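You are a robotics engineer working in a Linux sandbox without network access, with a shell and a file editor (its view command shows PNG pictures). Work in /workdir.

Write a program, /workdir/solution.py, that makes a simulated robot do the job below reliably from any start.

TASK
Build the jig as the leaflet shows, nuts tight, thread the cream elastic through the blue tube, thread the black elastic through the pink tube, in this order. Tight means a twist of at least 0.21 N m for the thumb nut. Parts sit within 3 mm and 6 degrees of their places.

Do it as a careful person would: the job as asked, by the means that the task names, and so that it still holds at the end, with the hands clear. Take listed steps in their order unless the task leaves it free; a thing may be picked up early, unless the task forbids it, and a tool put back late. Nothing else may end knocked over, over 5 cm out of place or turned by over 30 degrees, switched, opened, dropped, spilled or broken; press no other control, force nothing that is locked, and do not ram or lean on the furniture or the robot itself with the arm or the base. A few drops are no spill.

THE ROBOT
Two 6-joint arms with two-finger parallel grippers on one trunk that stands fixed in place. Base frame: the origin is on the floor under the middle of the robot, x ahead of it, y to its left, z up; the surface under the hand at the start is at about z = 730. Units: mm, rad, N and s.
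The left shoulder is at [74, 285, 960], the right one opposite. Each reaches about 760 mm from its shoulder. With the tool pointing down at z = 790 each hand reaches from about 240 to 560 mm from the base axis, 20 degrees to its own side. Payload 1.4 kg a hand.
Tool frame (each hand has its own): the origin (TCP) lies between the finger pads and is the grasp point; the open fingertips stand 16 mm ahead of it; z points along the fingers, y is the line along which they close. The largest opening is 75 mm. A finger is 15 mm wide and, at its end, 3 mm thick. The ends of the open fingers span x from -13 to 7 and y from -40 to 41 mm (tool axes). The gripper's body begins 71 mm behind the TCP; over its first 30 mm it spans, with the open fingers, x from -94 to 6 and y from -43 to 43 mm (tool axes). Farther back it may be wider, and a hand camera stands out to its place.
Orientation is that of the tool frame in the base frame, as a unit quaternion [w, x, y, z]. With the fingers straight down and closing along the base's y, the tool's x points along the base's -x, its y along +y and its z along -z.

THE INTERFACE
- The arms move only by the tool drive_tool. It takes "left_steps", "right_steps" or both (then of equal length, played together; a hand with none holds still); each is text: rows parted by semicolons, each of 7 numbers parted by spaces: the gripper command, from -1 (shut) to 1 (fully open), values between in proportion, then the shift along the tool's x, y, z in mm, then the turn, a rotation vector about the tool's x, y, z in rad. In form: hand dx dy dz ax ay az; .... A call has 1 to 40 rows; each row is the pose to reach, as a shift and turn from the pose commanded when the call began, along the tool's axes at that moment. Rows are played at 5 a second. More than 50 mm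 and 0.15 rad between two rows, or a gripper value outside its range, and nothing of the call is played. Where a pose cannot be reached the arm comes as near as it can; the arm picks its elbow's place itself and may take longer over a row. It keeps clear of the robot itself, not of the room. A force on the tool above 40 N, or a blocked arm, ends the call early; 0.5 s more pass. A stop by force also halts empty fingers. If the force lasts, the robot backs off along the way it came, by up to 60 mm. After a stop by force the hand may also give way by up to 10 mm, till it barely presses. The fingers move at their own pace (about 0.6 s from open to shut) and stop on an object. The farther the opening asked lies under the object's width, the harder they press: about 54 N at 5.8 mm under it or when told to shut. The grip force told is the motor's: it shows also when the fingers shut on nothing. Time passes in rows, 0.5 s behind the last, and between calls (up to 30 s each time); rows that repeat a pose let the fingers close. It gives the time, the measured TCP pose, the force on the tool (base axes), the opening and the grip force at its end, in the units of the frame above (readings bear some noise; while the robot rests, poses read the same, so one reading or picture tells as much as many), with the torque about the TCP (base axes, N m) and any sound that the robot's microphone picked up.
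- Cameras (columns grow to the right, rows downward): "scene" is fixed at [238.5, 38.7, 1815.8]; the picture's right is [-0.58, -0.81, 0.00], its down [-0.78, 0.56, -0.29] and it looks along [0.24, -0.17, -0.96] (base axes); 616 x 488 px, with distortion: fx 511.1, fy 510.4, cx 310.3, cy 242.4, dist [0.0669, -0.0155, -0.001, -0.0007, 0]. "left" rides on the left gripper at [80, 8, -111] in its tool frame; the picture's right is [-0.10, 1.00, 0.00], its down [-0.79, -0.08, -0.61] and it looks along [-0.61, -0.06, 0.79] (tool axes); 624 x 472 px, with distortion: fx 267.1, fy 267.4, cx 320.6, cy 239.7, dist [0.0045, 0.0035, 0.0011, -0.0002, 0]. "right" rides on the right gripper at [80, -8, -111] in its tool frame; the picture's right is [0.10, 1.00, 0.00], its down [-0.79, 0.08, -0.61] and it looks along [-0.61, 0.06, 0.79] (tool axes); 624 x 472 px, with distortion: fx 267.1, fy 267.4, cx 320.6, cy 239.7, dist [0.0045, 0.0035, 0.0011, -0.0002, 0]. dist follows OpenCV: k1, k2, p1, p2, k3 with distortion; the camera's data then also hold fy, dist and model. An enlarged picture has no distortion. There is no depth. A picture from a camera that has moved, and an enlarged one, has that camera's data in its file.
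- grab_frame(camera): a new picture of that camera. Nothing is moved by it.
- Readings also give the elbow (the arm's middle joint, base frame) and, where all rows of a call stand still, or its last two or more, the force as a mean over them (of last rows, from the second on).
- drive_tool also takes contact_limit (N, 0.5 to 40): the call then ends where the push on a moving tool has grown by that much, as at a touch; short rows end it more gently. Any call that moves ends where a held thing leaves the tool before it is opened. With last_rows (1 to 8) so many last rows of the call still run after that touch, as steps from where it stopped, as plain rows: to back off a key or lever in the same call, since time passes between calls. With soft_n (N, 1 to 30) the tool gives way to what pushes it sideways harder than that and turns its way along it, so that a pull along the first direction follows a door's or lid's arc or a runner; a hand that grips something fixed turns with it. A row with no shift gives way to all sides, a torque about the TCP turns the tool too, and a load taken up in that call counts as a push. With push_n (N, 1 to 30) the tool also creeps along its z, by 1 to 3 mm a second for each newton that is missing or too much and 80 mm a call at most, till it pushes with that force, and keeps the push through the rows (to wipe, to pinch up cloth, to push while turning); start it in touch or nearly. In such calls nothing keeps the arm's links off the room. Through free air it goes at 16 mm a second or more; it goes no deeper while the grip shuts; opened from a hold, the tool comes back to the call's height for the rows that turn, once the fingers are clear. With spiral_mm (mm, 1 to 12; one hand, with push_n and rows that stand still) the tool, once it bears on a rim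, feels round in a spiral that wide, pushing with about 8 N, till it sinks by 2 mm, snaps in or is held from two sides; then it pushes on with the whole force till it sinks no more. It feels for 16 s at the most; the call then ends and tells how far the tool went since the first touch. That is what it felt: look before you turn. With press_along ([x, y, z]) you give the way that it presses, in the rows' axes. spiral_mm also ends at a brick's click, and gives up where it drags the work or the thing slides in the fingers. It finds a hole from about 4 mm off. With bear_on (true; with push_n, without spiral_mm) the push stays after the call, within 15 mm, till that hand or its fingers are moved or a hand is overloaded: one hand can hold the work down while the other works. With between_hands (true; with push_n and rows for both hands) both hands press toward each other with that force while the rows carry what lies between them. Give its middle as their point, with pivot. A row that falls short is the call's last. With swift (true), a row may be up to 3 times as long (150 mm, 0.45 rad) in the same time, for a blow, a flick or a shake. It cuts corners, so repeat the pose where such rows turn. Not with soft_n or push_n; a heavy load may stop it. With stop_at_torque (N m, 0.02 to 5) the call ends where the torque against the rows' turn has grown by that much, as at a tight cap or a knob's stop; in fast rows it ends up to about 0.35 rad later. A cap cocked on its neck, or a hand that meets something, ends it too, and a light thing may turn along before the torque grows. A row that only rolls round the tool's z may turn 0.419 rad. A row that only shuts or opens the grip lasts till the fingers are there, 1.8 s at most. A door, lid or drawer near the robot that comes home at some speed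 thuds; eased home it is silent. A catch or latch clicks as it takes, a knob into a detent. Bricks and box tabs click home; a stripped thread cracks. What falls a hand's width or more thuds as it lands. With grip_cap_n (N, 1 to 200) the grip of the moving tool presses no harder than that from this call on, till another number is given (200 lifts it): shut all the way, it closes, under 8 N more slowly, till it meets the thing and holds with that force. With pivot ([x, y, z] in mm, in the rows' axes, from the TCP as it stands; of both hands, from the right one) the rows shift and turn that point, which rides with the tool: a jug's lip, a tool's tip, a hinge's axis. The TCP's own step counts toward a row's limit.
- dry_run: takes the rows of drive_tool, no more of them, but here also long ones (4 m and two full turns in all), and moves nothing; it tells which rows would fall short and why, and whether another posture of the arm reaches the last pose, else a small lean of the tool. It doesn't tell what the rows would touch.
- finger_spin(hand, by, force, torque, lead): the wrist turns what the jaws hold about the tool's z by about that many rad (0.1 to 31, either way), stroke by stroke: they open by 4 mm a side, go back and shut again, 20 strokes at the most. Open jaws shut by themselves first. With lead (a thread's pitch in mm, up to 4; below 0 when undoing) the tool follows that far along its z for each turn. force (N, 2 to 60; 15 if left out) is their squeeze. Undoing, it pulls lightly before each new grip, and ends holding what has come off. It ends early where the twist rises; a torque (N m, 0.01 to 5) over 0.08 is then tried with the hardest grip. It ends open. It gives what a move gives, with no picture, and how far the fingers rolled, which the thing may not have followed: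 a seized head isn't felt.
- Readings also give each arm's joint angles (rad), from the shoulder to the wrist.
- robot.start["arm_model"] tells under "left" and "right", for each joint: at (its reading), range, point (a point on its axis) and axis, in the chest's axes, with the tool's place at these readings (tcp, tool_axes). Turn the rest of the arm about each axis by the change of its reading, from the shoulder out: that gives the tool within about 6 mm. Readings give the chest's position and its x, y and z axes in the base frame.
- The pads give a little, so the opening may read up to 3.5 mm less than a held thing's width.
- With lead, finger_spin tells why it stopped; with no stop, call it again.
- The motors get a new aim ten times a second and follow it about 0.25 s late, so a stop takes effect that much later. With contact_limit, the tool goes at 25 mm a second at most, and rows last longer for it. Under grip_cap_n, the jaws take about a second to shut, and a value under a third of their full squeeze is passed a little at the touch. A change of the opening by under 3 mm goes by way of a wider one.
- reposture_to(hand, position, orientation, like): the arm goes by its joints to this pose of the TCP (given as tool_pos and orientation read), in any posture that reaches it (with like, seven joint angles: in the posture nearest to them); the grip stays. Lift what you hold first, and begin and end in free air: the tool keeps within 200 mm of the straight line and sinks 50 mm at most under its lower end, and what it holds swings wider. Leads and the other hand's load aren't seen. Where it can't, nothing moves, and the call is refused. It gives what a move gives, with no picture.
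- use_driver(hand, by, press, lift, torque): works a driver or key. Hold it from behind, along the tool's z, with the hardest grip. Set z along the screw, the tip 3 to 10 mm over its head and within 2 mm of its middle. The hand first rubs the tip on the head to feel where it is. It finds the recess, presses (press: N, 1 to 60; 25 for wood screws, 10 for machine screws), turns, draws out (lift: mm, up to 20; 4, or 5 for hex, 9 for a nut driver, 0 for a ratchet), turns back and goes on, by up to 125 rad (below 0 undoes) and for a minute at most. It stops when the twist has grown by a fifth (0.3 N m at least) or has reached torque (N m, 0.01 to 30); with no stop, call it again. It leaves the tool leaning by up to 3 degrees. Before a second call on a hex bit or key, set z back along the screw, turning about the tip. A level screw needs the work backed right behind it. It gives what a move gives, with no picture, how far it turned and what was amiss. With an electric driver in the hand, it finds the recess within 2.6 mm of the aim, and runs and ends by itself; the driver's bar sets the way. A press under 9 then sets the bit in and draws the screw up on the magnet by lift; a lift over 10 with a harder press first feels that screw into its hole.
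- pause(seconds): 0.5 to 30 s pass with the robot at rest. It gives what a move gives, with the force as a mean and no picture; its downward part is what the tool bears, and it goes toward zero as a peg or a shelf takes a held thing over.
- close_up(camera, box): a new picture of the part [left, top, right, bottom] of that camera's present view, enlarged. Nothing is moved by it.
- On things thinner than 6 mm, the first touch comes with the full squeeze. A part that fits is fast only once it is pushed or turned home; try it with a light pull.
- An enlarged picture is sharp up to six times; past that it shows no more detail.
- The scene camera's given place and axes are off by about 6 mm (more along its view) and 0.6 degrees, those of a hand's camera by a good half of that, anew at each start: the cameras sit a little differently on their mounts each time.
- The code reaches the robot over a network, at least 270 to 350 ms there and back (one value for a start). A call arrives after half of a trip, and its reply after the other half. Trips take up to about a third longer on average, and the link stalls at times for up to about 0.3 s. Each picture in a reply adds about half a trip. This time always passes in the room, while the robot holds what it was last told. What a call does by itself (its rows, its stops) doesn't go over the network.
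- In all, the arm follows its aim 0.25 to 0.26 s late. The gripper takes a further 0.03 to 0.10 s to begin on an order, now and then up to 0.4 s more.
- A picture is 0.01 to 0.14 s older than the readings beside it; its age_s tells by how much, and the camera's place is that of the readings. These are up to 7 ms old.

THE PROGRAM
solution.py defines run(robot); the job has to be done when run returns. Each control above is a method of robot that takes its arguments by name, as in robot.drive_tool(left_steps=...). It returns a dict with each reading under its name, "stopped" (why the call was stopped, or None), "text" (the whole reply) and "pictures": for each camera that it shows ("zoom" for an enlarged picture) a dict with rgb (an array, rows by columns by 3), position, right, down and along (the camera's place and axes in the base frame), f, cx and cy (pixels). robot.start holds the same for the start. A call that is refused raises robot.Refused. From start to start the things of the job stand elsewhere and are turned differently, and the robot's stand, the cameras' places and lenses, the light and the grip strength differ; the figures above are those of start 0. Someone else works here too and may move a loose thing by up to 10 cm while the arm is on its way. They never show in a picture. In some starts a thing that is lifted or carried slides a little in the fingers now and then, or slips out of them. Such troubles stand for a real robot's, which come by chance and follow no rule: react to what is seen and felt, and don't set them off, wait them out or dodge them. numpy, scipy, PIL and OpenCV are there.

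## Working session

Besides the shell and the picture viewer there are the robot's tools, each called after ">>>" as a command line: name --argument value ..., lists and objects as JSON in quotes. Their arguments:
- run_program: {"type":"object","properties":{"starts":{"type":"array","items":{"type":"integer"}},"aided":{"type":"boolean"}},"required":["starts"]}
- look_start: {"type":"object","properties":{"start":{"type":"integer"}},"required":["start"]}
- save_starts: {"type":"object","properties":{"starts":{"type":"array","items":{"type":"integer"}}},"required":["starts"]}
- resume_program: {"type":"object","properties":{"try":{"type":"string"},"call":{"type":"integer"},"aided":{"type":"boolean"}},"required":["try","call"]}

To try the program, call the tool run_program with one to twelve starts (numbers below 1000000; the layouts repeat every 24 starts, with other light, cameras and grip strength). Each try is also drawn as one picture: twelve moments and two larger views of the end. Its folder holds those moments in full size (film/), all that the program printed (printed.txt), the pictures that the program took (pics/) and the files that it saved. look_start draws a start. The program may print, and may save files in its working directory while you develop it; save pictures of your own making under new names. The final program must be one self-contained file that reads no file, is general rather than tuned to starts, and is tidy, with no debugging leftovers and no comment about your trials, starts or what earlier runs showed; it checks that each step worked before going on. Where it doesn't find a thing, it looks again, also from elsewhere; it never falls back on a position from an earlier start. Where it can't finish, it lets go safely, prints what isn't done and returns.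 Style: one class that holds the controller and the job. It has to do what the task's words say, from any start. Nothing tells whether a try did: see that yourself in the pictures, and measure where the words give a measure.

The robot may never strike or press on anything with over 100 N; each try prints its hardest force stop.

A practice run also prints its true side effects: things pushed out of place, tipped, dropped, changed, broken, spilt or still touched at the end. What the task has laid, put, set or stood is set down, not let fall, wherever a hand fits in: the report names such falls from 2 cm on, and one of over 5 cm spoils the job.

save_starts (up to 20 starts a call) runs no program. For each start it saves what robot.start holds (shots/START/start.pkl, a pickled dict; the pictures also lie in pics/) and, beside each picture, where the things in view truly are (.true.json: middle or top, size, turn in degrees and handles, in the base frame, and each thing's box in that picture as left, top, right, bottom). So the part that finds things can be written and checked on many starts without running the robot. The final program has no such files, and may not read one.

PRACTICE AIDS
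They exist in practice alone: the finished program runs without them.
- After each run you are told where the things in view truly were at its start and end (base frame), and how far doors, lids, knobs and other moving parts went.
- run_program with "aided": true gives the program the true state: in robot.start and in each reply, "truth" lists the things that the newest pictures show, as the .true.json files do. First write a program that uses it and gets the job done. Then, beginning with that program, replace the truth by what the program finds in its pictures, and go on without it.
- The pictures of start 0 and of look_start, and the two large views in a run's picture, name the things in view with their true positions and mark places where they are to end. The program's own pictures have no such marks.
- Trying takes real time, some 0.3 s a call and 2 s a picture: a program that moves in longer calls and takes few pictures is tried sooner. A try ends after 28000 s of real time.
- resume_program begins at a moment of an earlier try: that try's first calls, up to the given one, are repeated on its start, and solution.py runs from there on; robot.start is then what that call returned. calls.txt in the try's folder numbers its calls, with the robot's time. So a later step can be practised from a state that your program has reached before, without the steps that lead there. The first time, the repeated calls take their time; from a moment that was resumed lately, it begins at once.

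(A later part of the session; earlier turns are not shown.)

```bash
cd /workdir/dev; cat pick.py
```

```text
    # ------------------------------------------------------------ taking and setting down

    def grasps(self, part, T, to_fit):
        """Ways to take the part at T, as tool pose, opening and cost: to fit it, or just to move it."""
        kind, middle, found = part.kind, T[:3, 3], []
        upright = abs(T[2, 2]) > 0.7
        around = np.arange(24) * np.pi / 12

        def add(side, tilt, touch, opening, cost=0.0, pad=(0, 0, 10)):
            R = hand_frame(side, np.radians(tilt))
            G = pose(R, touch - R @ pad)
            found.append((moved(G, max(TABLE + 2.5 - apply(G, hand_corners(opening))[:, 2].min(), 0) * UP), opening, cost))

        if kind == "bar":
            axis = azimuth(T[:3, 0])
            for side in (axis, axis + np.pi):
                if to_fit:
                    add(side, 0, middle, 42)
                    continue
                for tilt in (0, -20, -40, -55):
                    for skew in (0, -0.4, 0.4, -0.8, 0.8):
                        for along in (0, 30):
                            add(side + skew, tilt, middle + along * heading(side), 42 + 41 * abs(skew),
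                                8 * abs(skew) + along / 15)
        elif kind == "nut":
            for side in around:
                for tilt in (0,) if to_fit else (0, -20, -40, -50):
                    add(side, tilt, middle, 54)
        elif not upright:
            for side in azimuth(T[:3, 2]) + np.array([0, np.pi]):
                for tilt in (0, -15) if to_fit else (0, -20, -40):
                    if kind == "pipe" and to_fit:
                        add(side, -tilt, middle - 28 * heading(side) - 4 * UP, 48, pad=(7, 0, 16))
                    else:
                        add(side, tilt, middle - 5 * UP, 48 if kind == "pipe" else 68, pad=(0, 0, 14))
                        for skew in () if to_fit else (-0.4, 0.4):
                            add(side + skew, tilt, middle - 5 * UP, 75, 4, pad=(0, 0, 14))
        else:
            for side in around:
                if not to_fit:
                    for tilt in (0, -20, -40, -55):
                        add(side, tilt, middle + (26 if kind == "pipe" else 6) * UP, 55 if kind == "pipe" else 72)
                elif kind == "pipe":
                    for tilt in (-65, -72, -58):
                        add(side, tilt, middle + 28 * UP - 4 * heading(side), 55, abs(tilt + 65) / 5, (7, 0, 16))
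                else:
                    add(side, -55, middle + 10 * heading(side), 72, pad=(0, 0, 0))
        return found

    def best_grasp(self, hand, grasps, points, rise=55.0):
        """The grasp with the most room and reach: its room, tool pose and opening, or None."""
        q, ranked, best = self.joints(hand), [], (-np.inf, None)
        for G, opening, cost in grasps:
            reach = min(self.slack(hand, G), self.slack(hand, moved(G, rise * UP)) + 0.02)
            if reach > 0.07:
                ranked.append((25 * min(reach, 0.3) - cost - np.abs(inverse(hand, G) - q).max(), G, opening))
        for merit, G, opening in sorted(ranked, key=lambda r: -r[0]):
            if merit + 14 < best[0]:
                break
            room = min(self.clearance(hand, moved(G, z * UP), points, opening, TABLE - 20) for z in (0, rise / 2, rise))
            merit += min(room, 14) - 30 * (room < 4)
            if merit > best[0]:
                best = merit, (room, G, opening)
        return best[1]

    def sight(self, hand, part, low=False):
        """Look at the part where it is expected and correct its pose. False where it isn't there."""
        view, others = self.look(hand, apply(part.T, part.shape.corners), 28), self.things(part)
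        spread = spread_for(part.kind, part.T, 2.5, 2.0) if low else spread_for(part.kind, part.T, 6.0, 1.0)
        T = best_shift(view, part.shape, part.T, 14, others, level=not low)[1]
        fits = [refine([view], part.shape, start, spread, 4, others) for start in (part.T, T)]
        fit = max(fits, key=lambda f: f.score)
        fit = refine([view], part.shape, fit.T, spread, 2, others)
        if fit.score > 0.5 and colour_match(view, part.kind, fit.T, others)[0] > 0.2:
            part.T = level(fit.T, part.T)
            return True
        return False

    def search(self, hand, part):
        """Find a part that isn't where it was: first nearby, then all over the table."""
        for distance, steep in ((300, 1.1), (380, 0.9)):
            self.viewpoint(hand, np.r_[part.T[:2, 3], TABLE + 10], distance, steep=steep)
            fits = find_loose(self.look(hand), part.kind, self.things(part))
            fits = [f for f in fits if f.score > 0.55 and self.stranger(part.kind, f.T, 30, part)]
            if fits and gap(fits[0].T, part.T)[0] < 220:
                part.T = fits[0].T
                return
        self.recount()
        raise Trouble("the " + NAMES[part.kind] + " wasn't where it had been")

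    def pick(self, hand, part, to_fit):
        """Take the part up. False where no grasp serves."""
        if self.held[hand]:
            self.put_down(hand)
        seen = False
        for _ in range(5):
            choice = self.best_grasp(hand, self.grasps(part, part.T, to_fit), self.obstacles(hand, part))
            if choice is None or choice[0] < 4:
                return False
            _, G, self.opening[hand] = choice
            before, low = part.T, G[2, 2] > -0.85
            if low and not seen:
                self.viewpoint(hand, part.T[:3, 3], 210, azimuth(apply(G, [80, 0, -111]) - G[:3, 3]), 0.85)
                seen = self.sight(hand, part)
                if not seen:
                    self.search(hand, part)
                continue
            self.travel(hand, moved(G, (40 if low else 55) * UP), hold=3)
            if not self.sight(hand, part, low):
                seen = False
                self.search(hand, part)
                continue
            G = part.T @ inv(before) @ G
            if gap(before, part.T)[0] > 12 or gap(before, part.T)[1] > 0.2 or self.slack(hand, G) < 0.03:
                continue
            if self.close_on(hand, part, G):
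                return True
            seen = False
        raise Trouble("the " + NAMES[part.kind] + " couldn't be taken up")

    def close_on(self, hand, part, G, away=30 * UP):
        """Come down on the grasp, shut the fingers and move off by away. False where they hold nothing."""
        self.follow(hand, [moved(G, z * UP) for z in (36, 22, 10, 0)], hold=3)
        if gap(self.tool(hand), G)[0] < 7:
            high = self.tool(hand)[2, 3] - G[2, 3]
            if part.kind not in BODKINS:
                self.settle(hand, G)
            elif high > 0.5:
                self.nod(hand, high + 0.5)
            tool, opening = self.tool(hand), self.opening[hand]
            width = self.fingers(hand, 0)
            if 0.75 < width / GRIPPED[part.kind] < 1.9:
                if part.kind == "bar" and part.upright != (width > 13):
                    part.T = moved(part.T, (-2 if width > 13 else 2) * UP) @ pose(rx(np.pi / 2))
                part.T = facing(part.T, G, part.kind)
                self.held[hand], self.in_hand[hand] = part, squared(inv(tool) @ part.T, part.kind)
                self.line(hand, moved(G, away))
                self.check_hold(hand)
                return True
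            self.fingers(hand, opening)
        self.line(hand, moved(G, 55 * UP))
        return False

    def let_go(self, hand, opening, back):
        """Open the fingers and draw the hand back by that shift."""
        part, T = self.held[hand], self.tool(hand)
        self.fingers(hand, opening)
        if part:
            part.T, self.held[hand] = T @ self.in_hand[hand], None
        self.line(hand, moved(T, back), hold=0)

    def free_spot(self, hand, part, rest):
        """A pose on the table for the held part, resting as in rest, handy and out of the base's way."""
        cells = GRID[::3, ::3].reshape(-1, 3)
        reach = np.linalg.norm(cells[:, :2] - shoulder(hand)[:2], axis=1)
        cells = cells[(reach > 250) & (reach < 430) & (self.room_at(cells) > 40) & (cells[:, 1] < 0)]
        site, points = self.cal.base() if self.site is None else self.site, self.obstacles(hand, part)
        way = np.array([B[:2, 3] for B in straight(self.cal.base(), site)])
        local = np.abs(apply(inv(site), cells))
        merit = np.minimum(self.spare(cells, part), 110) + 0.5 * np.minimum(self.room_at(cells), 80)
        merit -= 0.08 * np.linalg.norm(cells - rest[:3, 3], axis=1)
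        merit -= 2 * np.maximum(165 - cKDTree(way).query(cells[:, :2])[0], 0)
        merit -= 40 * (part.kind in ("pipe", "blue", "pink")) * (local[:, :2] < [260, 120]).all(1)
        facing = azimuth((rest @ inv(self.in_hand[hand]))[:3, 0])
        for cell in cells[np.argsort(-merit)[:60:2]]:
            for turn in (0, 0.5, -0.5, 1.0, -1.0, 1.5, -1.5):
                spin = rz(bearing(hand, cell)[0] + np.pi + turn - facing)
                T = pose(spin @ rest[:3, :3], [*cell[:2], rest[2, 3]])
                G, cloud = T @ inv(self.in_hand[hand]), part.points(T)[::5]
                if (min(self.slack(hand, moved(G, z * UP)) for z in (0, 50)) > 0.08
                        and self.spare(cloud, part).min() > 25 and self.room_at(cloud).min() > 15
                        and not in_the_way(cloud, straight(self.cal.base(), site))
                        and self.clearance(hand, G, points, 75, TABLE - 20) > 10):
                    return T
        raise Trouble("no free place for the " + NAMES[part.kind])

    def put_down(self, hand):
        """Set the held part down on a free place, the way up that it was taken."""
        part = self.held[hand]
        rest = self.free_spot(hand, part, part.T)
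        G = rest @ inv(self.in_hand[hand])
        self.travel(hand, moved(G, 30 * UP))
        self.check_hold(hand)
        self.follow(hand, [moved(G, z * UP) for z in (16, 6, 1, -2.5)], touching=True, hold=3)
        self.let_go(hand, min(self.width(hand) + 24, 75), 60 * UP)
        part.T = pose(rest[:3, :3], [*part.T[:2, 3], rest[2, 3]])

    def shift(self, part):
        """Move a part to a free place; where it is hemmed in, its nearest neighbour instead."""
        near = sorted((p for p in self.parts if p.seat is None), key=lambda p: gap(p.T, part.T)[0])
        for p in near[:3]:
            if self.pick("right", p, False):
                return self.put_down("right")
        raise Trouble("the " + NAMES[part.kind] + " can't be reached")

    def take(self, kind):
        """Take up a loose part of that kind so that it can be fitted."""
        for _ in range(4):
            loose = [p for p in self.of_kind(kind) if p.seat is None]
            if not loose:
                self.recount()
                continue
            loose.sort(key=lambda p: bearing("right", p.T[:3, 3])[1])
            for part in loose:
                if self.pick("right", part, True):
                    return part
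            self.shift(loose[0])
        raise Trouble("no " + NAMES[kind] + " could be taken up")

    def make_room(self, poses, opening):
        """Move the loose parts away that the right hand would meet in these poses."""
        for part in [p for p in self.parts if p.seat is None]:
            if min(self.clearance("right", T, part.points(), opening) for T in poses) < 10:
                self.shift(part)

    # ------------------------------------------------------------ moving the base within reach

    def reach_at(self, B):
        """Least joint slack over the poses that the job needs with the base at B."""
        d = heading(exit_side(B))
        least = min(self.slack("right", B @ T) for y in (-LANE_Y, LANE_Y) for T in pipe_poses(y))
        for s in (-1, 1):
            if least > 0:
                lane = s * LANE_Y * np.array([0, 1, 0])
                least = min(
                    least, max(min(self.slack("right", B @ T) for T in tube_poses(s * LANE_Y, a)) for a in (0, np.pi)),
                    *(self.slack("right", B @ pose(hand_frame(robot_side(B) + a), [s * STUD_X, 0, 135])) for a in (-1, 0, 1)),
                    *(self.slack("left", B @ pose(hand_frame(azimuth(-d), -0.6), lane - x * d + 75 * UP)) for x in (50, 190)),
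                    *(self.slack("right", B @ pose(hand_frame(azimuth(-d), -0.1), lane + x * d + 62 * UP)) for x in (62, 270)))
        return least

    def on_table(self, B, margin):
        """Whether the base at B, and the strip where the bodkins come out, lie on bare table."""
        strip = [x * heading(exit_side(B)) + [0, y, 0] for x in (100, 200, 300) for y in (-LANE_Y, LANE_Y)]
        return self.room_at(apply(B, np.vstack([FOOTPRINT, strip]))).min() >= margin

    def choose_site(self):
        """Where the base is to stand, and the parts that are in its way there."""
        now, loose = self.cal.base(), [(p, p.points()[::7]) for p in self.parts if p.seat is None]
        sites = [pose(rz(yaw), [x, y, TABLE]) for x in range(340, 470, 15) for y in range(-260, -100, 15)
                 for turn in np.radians(np.arange(88, 135, 8)) for yaw in (turn, turn - np.pi)]
        best, tight = (np.inf, None, []), min(self.room_at(apply(now, FOOTPRINT)).min(), 10)
        for effort, B in sorted(((0.1 * gap(now, B)[0] + 25 * gap(now, B)[1], B) for B in sites), key=lambda s: s[0]):
            if effort > best[0]:
                break
            if not self.on_table(B, 15) or sum(in_the_way(c, [B]) for _, c in loose) * 50 + effort > best[0]:
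                continue
            way, reach = drag_path(now, B), self.reach_at(B)
            if reach > 0.15 and all(self.room_at(apply(T, FOOTPRINT)).min() >= tight for T in way):
                blocking = [p for p, cloud in loose if in_the_way(cloud, way)]
                cost = effort + 50 * len(blocking) + 200 * max(0.3 - reach, 0)
                cost += sum(25 for p, c in loose if p.kind == "pipe" and p not in blocking
                            and (np.abs(apply(inv(B), p.T[:3, 3])[:2]) < [200, 110]).all())
                best = min(best, (cost, B, blocking), key=lambda b: b[0])
        if best[1] is None:
            raise Trouble("no place for the base within reach")
        return best[1:]

    def look_at_base(self, hand="right", doubt=0.4, toward=None, near=290):
        """Measure the base again; where it isn't found, look for it all over the table."""
        for distance, margin in ((near, 5 + 25 * doubt), (380, 120)):
            self.viewpoint(hand, self.cal.base()[:3, 3] + 35 * UP, distance, toward)
            view = self.look(hand, apply(self.cal.base(), SHAPES["base"].corners), margin)
            base = self.base_in(view, doubt)
            if base is not None:
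                return view, base
            doubt = 3.0 if self.calibrated[hand] else 1.0
        self.locate_base(self.scan("right"))
        raise Trouble("the base wasn't where it had been")

    def drag(self, site):
        """Slide the base toward the site, by a rail or, where that is out of reach, by a stud."""
        hand, now = "right", self.cal.base()
        points, best = self.obstacles(hand, "base"), (0.0, None)
        holds = [(side, 46.5, 38.0) for side in (-np.pi / 2, np.pi / 2)]
        holds += [(side, 61.0, 30.0) for side in np.arange(12) * np.pi / 6]
        for side, depth, opening in holds:
            way = drag_path(now, site if depth < 50 else pose(now[:3, :3], now[:3, 3] * 0.4 + site[:3, 3] * 0.6))
            for x in (-STUD_X, STUD_X):
                for tilt in (-25, -10, -40):
                    R = hand_frame(side, np.radians(tilt))
                    grip = pose(R, [x, 0, 0] - R @ [0, 0, 10] * [1, 1, 0])
                    grip[2, 3] = depth - apply(grip, hand_corners(opening))[:, 2].min()
                    if min(self.slack(hand, moved(now @ grip, z * UP)) for z in (0, 65)) < 0.07:
                        continue
                    n, least = 0, 0.3
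                    for B in way:
                        least_here = self.slack(hand, moved(B @ grip, 20 * UP))
                        if least_here < 0.07 or self.clearance(hand, B @ grip, points, opening) < 6:
                            break
                        n, least = n + 1, min(least, least_here)
                    merit = n / len(way) * (1.0 if depth < 50 else 0.35) + 0.2 * least * (n > 0)
                    if merit > best[0]:
                        best = merit, (grip, opening, way[:n])
        if best[1] is None:
            raise Trouble("the base can't be reached")
        grip, self.opening[hand], way = best[1]
        self.travel(hand, moved(now @ grip, 65 * UP), hold=3)
        base = self.base_in(self.look(hand, apply(now, SHAPES["base"].corners)), 0.3)
        if base is None or gap(base, now)[0] > 15:
            return
        G = base @ grip
        self.follow(hand, [moved(G, z * UP) for z in (48, 30, 14, 0)], hold=3)
        if gap(self.tool(hand), G)[0] < 7 and self.fingers(hand, 0) > 4:
            grip = inv(base) @ self.tool(hand)
            self.follow(hand, [moved(B @ grip, 20 * UP) for B in [base] + way], touching=True, step=18, hold=3)
            got = level(self.tool(hand) @ inv(grip), base)
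            beyond = moved(between(got, way[-1], 1.9) @ grip, 20 * UP)
            if self.slack(hand, beyond) > 0.03:
                self.follow(hand, [beyond], touching=True, step=12, hold=3)
            self.line(hand, self.tool(hand), touching=True)
            self.cal.set_base(level(self.tool(hand) @ inv(grip), base))
        self.let_go(hand, best[1][1], 70 * UP)

    def set_base_right(self):
        """Bring the base to where both arms can work on it."""
        for _ in range(8):
            now = self.cal.base()
            if self.reach_at(now) > 0.1 and self.on_table(now, 5):
                self.site = None
                return
            self.site, blocking = self.choose_site()
            if blocking:
                self.shift(blocking[0])
            else:
                self.drag(self.site)
                self.look_at_base(doubt=1.0)
        raise Trouble("the base couldn't be brought within reach")
```

```bash
cd /workdir/dev; cat build.py
```

```text
    # ------------------------------------------------------------ building the jig

    def see_held(self, view):
        """Measure where the part lies in the fingers, as it may have slid. Raises where it isn't there."""
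        hand, pad = view.hand, pose(None, (0, 0, 10))
        part, grip = self.held[hand], self.in_hand[hand]
        yaw = 0.008 if part.kind in ("bar", "red", "yellow") else 1e-3
        loose = [2.0, 0.5, 2.0, 0.008, 0.05, yaw]
        firm = [2.0, 0.5, 0.05, 0.008, 1e-3, yaw] if part.kind in ("bar", "nut") else loose
        fit = refine([view], part.shape, view.tool @ grip, firm, 3)
        for turn in (0, -0.15, 0.15, -0.35, 0.35):
            if fit.score > 0.65:
                break
            T = best_shift(view, part.shape, view.tool @ pad @ pose(ry(turn)) @ inv(pad) @ grip, 14)[1]
            other = refine([view], part.shape, view.tool @ squared(inv(view.tool) @ T, part.kind), loose, 4)
            fit = other if other.score > fit.score + 0.1 + 0.3 * abs(turn) else fit
        if fit.score < 0.4:
            raise Trouble("the " + NAMES[part.kind] + " isn't seen in the fingers")
        self.in_hand[hand] = inv(view.tool) @ fit.T

    def gauge(self, hand, seat, free=True):
        """See the held part and the base in one picture. Gives the base's pose as that picture has it, or None;
        a hand that is free to move then goes to find the base."""
        self.check_hold(hand)
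        corners = self.held[hand].shape.corners
        view = self.look(hand, np.vstack([apply(T, corners) for T in
                                          (self.tool(hand) @ self.in_hand[hand], self.cal.base() @ seat)]), 45 + 15 * (seat[2, 3] > STUD_TOP))
        self.see_held(view)
        base = self.base_in(view, 0.05)
        if base is None and free:
            self.look_at_base(hand, 1.0)
        return base

    def hover(self, hand, seat, tries=3):
        """Bring the held part to this pose in the base's axes, by sight. Gives the base's pose."""
        self.travel(hand, moved(self.cal.base() @ seat @ inv(self.in_hand[hand]), 6 * UP), hold=3)
        for _ in range(4):
            base = self.gauge(hand, seat)
            G = (self.cal.base() if base is None else base) @ seat @ inv(self.in_hand[hand])
            far = gap(self.tool(hand), G)[0]
            if far > 15:
                self.travel(hand, moved(G, 6 * UP), hold=3)
            elif base is not None:
                self.line(hand, G, hold=3)
                self.settle(hand, G, 1.0, self.in_hand[hand][:3, 3], np.diag([1, 1, 0.3]), tries)
                return base
        raise Trouble("the " + NAMES[self.held[hand].kind] + " couldn't be brought over its place")

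    def held_at(self, hand, base):
        """The held part's pose in the base's axes."""
        return inv(base) @ self.tool(hand) @ self.in_hand[hand]

    def seen_at(self, view, base, part, seat):
        """The pose, in the base's axes, of a part that should be at seat, or None."""
        spread, offsets = SEAT_SEARCH[part.kind]
        others = self.things(part, "base") + [(SHAPES["base"], base)]
        fits = [(refine([view], part.shape, base @ seat @ pose(None, [0, 0, z]), spread, 2.5, others), z) for z in offsets]
        fit = max(fits, key=lambda f: f[0].score - 0.012 * abs(f[1]) * (part.kind == "bar"))[0]
        say("seen_at", [round(f.score, 2) for f, _ in fits].__str__(), fit.count, untwist(inv(seat) @ inv(base) @ fit.T) * [1, 1, 1, 57, 57, 57])
        return inv(base) @ fit.T if fit.score > 0.5 else None

    def inspect(self, part, seat):
        """Look at a part in the jig. Gives its pose in the base's axes; raises where it isn't near its seat."""
        from_aside = part.kind in ("bar", "nut")
        for turn, steep in ((1.3, 0.75), (-1.3, 0.8), (0.6, 0.8)) if from_aside else ((0, 1.2), (1.0, 1.0), (-1.0, 1.0)):
            target = apply(self.cal.base(), seat[:3, 3] * [0.6, 0.6, 1])
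            self.viewpoint("right", target, 220, bearing("right", target)[0] + np.pi + turn, steep)
            view = self.look("right", apply(self.cal.base(), SHAPES["base"].corners), 5)
            base = self.base_in(view, 0.05)
            if base is None:
                view, base = self.look_at_base(doubt=1.0)
            T = self.seen_at(view, base, part, seat)
            if T is not None:
                return T
        part.seat = None
        raise Trouble("the " + NAMES[part.kind] + " isn't seen in its place")

    def confirm(self, part, seat):
        """Take the part as fitted where it is seen to sit right, else as loose."""
        T = self.inspect(part, seat)
        far, turn = gap(T, seat)
        if far > 2.8 or turn > 0.08:
            if part.kind != "bar" or far > 5:
                part.seat, part.T = None, self.cal.base() @ T
            raise Trouble("the " + NAMES[part.kind] + " doesn't sit right")
        self.accept(part, pose(T[:3, :3], [*T[:2, 3], seat[2, 3]]) if part.kind == "bar" else seat)

    def accept(self, part, seat):
        part.seat, part.T = seat, self.cal.base() @ seat

    def seated(self, kind, seat):
        """The part of that kind that has been put at or near this seat, or None."""
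        return next((p for p in self.of_kind(kind) if p.seat is not None and gap(p.seat, seat)[0] < 30), None)

    def lower(self, hand, base, seat, heights):
        """Lower the held part through these heights over its seat. Gives the height that it is left at."""
        G = base @ seat @ inv(self.in_hand[hand])
        self.follow(hand, [moved(G, z * UP) for z in heights], touching=True, hold=3)
        for _ in range(2):
            height = self.held_at(hand, base)[2, 3] - seat[2, 3]
            if height > 1.5 and self.reply[hand + "_contact_force"][2] < 4:
                self.nod(hand, min(height, 4) + 1)
        self.check_hold(hand)
        say("lowered", self.held_at(hand, base)[:3, 3] - seat[:3, 3], np.array(self.reply[hand + "_contact_force"]))
        return self.held_at(hand, base)[2, 3] - seat[2, 3]

    def lay_tube(self, kind, y):
        hand, base = "right", self.cal.base()
        side = max((0.0, np.pi), key=lambda a: min(self.slack(hand, base @ T) for T in tube_poses(y, a)))
        seat = lane_seat(y, side, TUBE_LEAN)
        part = self.seated(kind, seat)
        if part is None:
            self.make_room([base @ T for T in tube_poses(y, side)], 55)
            part = self.take(kind)
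            for _ in range(4):
                base = self.hover(hand, moved(seat, 28 * UP))
                if self.lower(hand, base, seat, (18, 10, 4, 0)) < 3.5:
                    break
                self.line(hand, moved(self.tool(hand), 25 * UP))
            else:
                raise Trouble("the " + NAMES[kind] + " didn't go into its trough")
            self.let_go(hand, self.width(hand) + 7, 60 * UP)
            self.accept(part, seat)
        self.confirm(part, seat)

    def enter_tube(self, hand, y):
        """Slide the held pipe into the tube as far as the fingers allow. Gives the base's pose, or None."""

        def at(front, high, pitch=0.0):
            return pose(ry(-pitch), [front, y, AXIS_Z + high]) @ pose(lane_seat(y)[:3, :3], [-44, 0, 0])

        def go(*stops, **options):
            self.follow(hand, [base @ at(*s) @ inv(self.in_hand[hand]) for s in stops], touching=True, hold=3, **options)

        def front():
            say("front", apply(self.held_at(hand, base), [0, 0, 44]) - [0, y, AXIS_Z], self.held_at(hand, base)[:3, 2] * 57, base[:3, :3].T @ self.reply["right_contact_force"])
            return apply(self.held_at(hand, base), [0, 0, 44])[0]

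        base = self.hover(hand, at(-34, 15))
        go((-34, 7), (-33, 0))
        self.settle(hand, base @ at(-32, 0) @ inv(self.in_hand[hand]), 1.0, apply(self.in_hand[hand], [0, 0, 44]), tries=2)
        for stops, least in (([], -45), ([(-24, -0.5), (-12, 0)], -18), ([(0, 3, 0.02), (14, 6, 0.04), (31, 6, 0.04)], 26)):
            for again in range(3):
                if stops:
                    go(*stops[-1 if again else 0:], contact_limit=10)
                seen = self.gauge(hand, at(least + 10, 0), False)
                base = base if seen is None else seen
                if front() > least:
                    break
            else:
                go((min(front(), -24), 1), (-36, 2), (-38, 18))
                return None
        go((31, 0))
        return base

    def push_pipe(self, hand, y):
        """Push the pipe's end flush with the rail, with the flat of the shut fingers."""
        above, behind, home = (pose(hand_frame(0), [x, y, z]) for x, z in ((-82, 100), (-80, 54), (-48.5, 54)))
        self.opening[hand], base = 0.0, self.cal.base()
        self.travel(hand, base @ above)
        self.line(hand, base @ behind)
        base = self.base_in(self.look(hand, apply(base, SHAPES["base"].corners)), 0.05)
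        if base is not None:
            self.line(hand, base @ home, step=8, touching=True, hold=3)
            self.follow(hand, [base @ moved(home, [-12, 0, 0])], hold=0)
        self.line(hand, self.cal.base() @ above, hold=0)

    def slide_pipe(self, y):
        hand, seat = "right", lane_seat(y)
        part = self.seated("pipe", seat)
        if part is None:
            self.make_room([self.cal.base() @ T for T in pipe_poses(y)], 45)
            part = self.take("pipe")
            base = next((b for b in (self.enter_tube(hand, y) for _ in range(4)) if b is not None), None)
            if base is None:
                raise Trouble("the guide pipe didn't go into its tube")
            self.let_go(hand, self.width(hand) + 12, 45 * UP - 8 * base[:3, 0])
            self.accept(part, moved(seat, [-13, 0, 0]))
        for _ in range(4):
            self.push_pipe(hand, y)
            self.accept(part, moved(seat, [self.inspect(part, seat)[0, 3], 0, 0]))
            if abs(part.seat[0, 3]) < 2.2:
                return
        raise Trouble("the guide pipe couldn't be pushed home")

    def off_line(self, hand, base, over, way):
        """Where the held part would pass over's level, moved along way: x and y of the tool; and its height."""
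        off = (self.tool(hand) @ self.in_hand[hand] - base @ over)[:3, 3]
        return np.r_[(off - way * off[2] / way[2]) @ self.tool(hand)[:3, :2], off[2]]

    def aim_at_stud(self, hand, base, over, aside):
        """Land, by sight, where a nod of the arm brings the held part to over, and aside (mm) along the tool's x."""
        aim = None
        for attempt in range(10):
            fall = self.swing(hand, SHOULDER, self.in_hand[hand][:3, 3])
            G = base @ over @ inv(self.in_hand[hand])
            goal = self.cal.readings(hand, moved(G, 5 * fall / fall[2] + aside * G[:3, 0]))
            if aim is None:
                aim = goal + np.where(BACK_OFF > 0, *BAND)
            else:
                aim = aim + (0.9 if attempt == 1 else 0.55) * (goal - self.joints(hand))
            self.land(hand, aim)
            base = self.gauge(hand, over)
            if base is None:
                base, aim = self.hover(hand, moved(over, 14 * UP), 0), None
                continue
            x, y, height = self.off_line(hand, base, over, fall)
            say("landed", x - aside, y, height)
            if abs(x - aside) < 0.6 + 0.08 * attempt and abs(y) < 2.5 and 0.5 < height < 11:
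                if abs(y) > 0.3:
                    self.nudge(hand, ROLL, -y / (self.swing(hand, ROLL, self.in_hand[hand][:3, 3]) @ G[:3, 1]))
                return base
        raise Trouble("the " + NAMES[self.held[hand].kind] + " couldn't be aimed at its stud")

    def set_on_stud(self, hand, seat, half):
        """Get the stud into the held part's hole and lower it to seat; half is half the part's height."""
        over, aside = pose(seat[:3, :3], [*seat[:2, 3], STUD_TOP + half]), 0.0

        def height():
            return self.held_at(hand, base)[2, 3] - over[2, 3]

        for dither in (0, 0, 0.7, -0.7, 0, 1.4, -1.4, 0):
            base = self.aim_at_stud(hand, self.hover(hand, moved(over, 14 * UP), 0), over, aside + dither)
            self.nod(hand, height() + 9)
            if height() > -5:
                self.nod(hand, 3)
            for sweep in (0.035, -0.07, 0.035):
                if height() > -5:
                    self.nudge(hand, ROLL, sweep, 5)
                    say("swept", height(), np.array(self.reply[hand + "_contact_force"]))
            base = self.gauge(hand, over, False)
            if base is not None:
                sight = (self.tool(hand) @ self.in_hand[hand] - self.cal.camera(hand, self.joints(hand)))[:3, 3]
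                x, y, above = self.off_line(hand, base, over, UP)
                say("result", np.r_[x, y, above], self.off_line(hand, base, over, sight))
                if above < -3.5 and np.hypot(x, y) < 7:
                    if self.lower(hand, base, seat, np.linspace(height() + over[2, 3] - seat[2, 3], -2, 5)[1:]) < 6:
                        return
                else:
                    aside = np.clip(aside + 0.7 * (dither - self.off_line(hand, base, over, sight)[0]), -2.5, 2.5)
                if abs(above) > 1.5 and np.hypot(x, y) < 7:
                    # The stud's top, which the part rests on, tells how deep the part lies in the fingers.
                    slide = self.tool(hand)[:3, :3].T @ sight * -0.8 * above / sight[2]
                    self.in_hand[hand], aside = moved(self.in_hand[hand], slide), 0.0
            self.line(hand, moved(self.tool(hand), 26 * UP), step=9)
        raise Trouble("the " + NAMES[self.held[hand].kind] + " didn't go on its stud")

    def fit_bar(self, x):
        hand, seat = "right", pose(hand_frame(robot_side(self.cal.base())), [x, 0, 76.5])
        part = self.seated("bar", seat)
        if part is None:
            part = self.take("bar")
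            self.set_on_stud(hand, seat, 6)
            self.accept(part, seat)
        else:
            G, self.opening[hand] = self.cal.base() @ seat @ pose(None, [-20, 0, -13]), 36.0
            self.travel(hand, moved(G, 40 * UP))
            self.follow(hand, [moved(G, z * UP) for z in (24, 10, 0)], hold=3)
            self.settle(hand, G)
            self.fingers(hand, 0)
        self.let_go(hand, self.width(hand) + 8, 50 * UP)
        self.confirm(part, seat)

    def stroke(self, hand, start, span):
        """Roll the gripped nut on from the tool pose start. True once it is tight."""

        def turned():
            return wrap(azimuth(start[:3, 0]) - azimuth(self.tool(hand)[:3, 0]) - span / 2) + span / 2

        for _ in range(8):
            angle, felt = turned(), []
            if angle > span - 0.15:
                break
            rolls = np.linspace(angle, span, int((span - angle) / 0.13) + 2)[1:]
            if self.follow(hand, [start @ pose(rz(a)) for a in rolls], touching=True, stop_at_torque=0.25):
                break
            angle = turned()
            while angle < span and (len(felt) < 3 or max(felt[-2:]) > 0.13):
                angle += 0.06
                self.follow(hand, [start @ pose(rz(angle))], touching=True, hold=3)
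                felt.append(self.reply[hand + "_moment"][2])
                say("felt", angle, turned(), felt[-1])
                if len(felt) > 2 and min(felt[-3:]) > TIGHT:
                    return True
        return False

    def run_down(self, hand, part, seat):
        """Turn the nut down its stud, stroke by stroke, till it is tight."""
        for _ in range(22):
            grip = np.r_[part.seat[:2, 3], 104.5]
            centre = apply(self.cal.base(), grip)
            G = pose(hand_frame(bearing(hand, centre)[0] + np.pi), centre)
            reach = [a for a in np.arange(-16, 17) * 0.11 if self.slack(hand, G @ pose(rz(a))) > 0.08]
            if len(reach) < 8:
                raise Trouble("the thumb nut is out of reach")
            self.opening[hand] = 54.0
            if gap(self.tool(hand), G)[0] > 15:
                self.travel(hand, moved(G, 35 * UP))
                self.line(hand, G)
            now = wrap(azimuth(G[:3, 0]) - azimuth(self.tool(hand)[:3, 0]))
            self.follow(hand, [G @ pose(rz(a)) for a in np.linspace(now, reach[0], int(abs(now - reach[0]) / 0.13) + 2)])
            base = self.base_in(self.look(hand, apply(self.cal.base(), SHAPES["base"].corners), 0), 0.05)
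            G = pose(G[:3, :3] @ rz(reach[0]), apply(self.cal.base() if base is None else base, grip))
            if self.settle(hand, G, 2.2, tries=2) > 6:
                continue
            if abs(self.fingers(hand, 0) - 29) > 5:
                self.fingers(hand, 54)
                raise Trouble("the thumb nut isn't between the fingers")
            tight = self.stroke(hand, self.tool(hand), reach[-1] - reach[0])
            self.fingers(hand, 54)
            self.accept(part, seat if tight else between(part.seat, seat, 0.15))
            if tight:
                return self.line(hand, moved(self.tool(hand), 45 * UP), hold=0)
        raise Trouble("the thumb nut didn't get tight")

    def screw_nut(self, x):
        hand = "right"
        seat = pose(hand_frame(robot_side(self.cal.base())) @ ry(np.pi), [x, 0, 89.7])
        part = self.seated("nut", seat)
        if part is None:
            part = self.take("nut")
            self.set_on_stud(hand, moved(seat, 7 * UP), 8)
            self.fingers(hand, 54)
            self.held[hand] = None
            self.accept(part, moved(seat, 7 * UP))
        else:
            self.inspect(part, seat)
        self.run_down(hand, part, seat)
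        if self.inspect(part, seat)[2, 3] > seat[2, 3] + 2.2:
            raise Trouble("the thumb nut isn't down on its bar")
```

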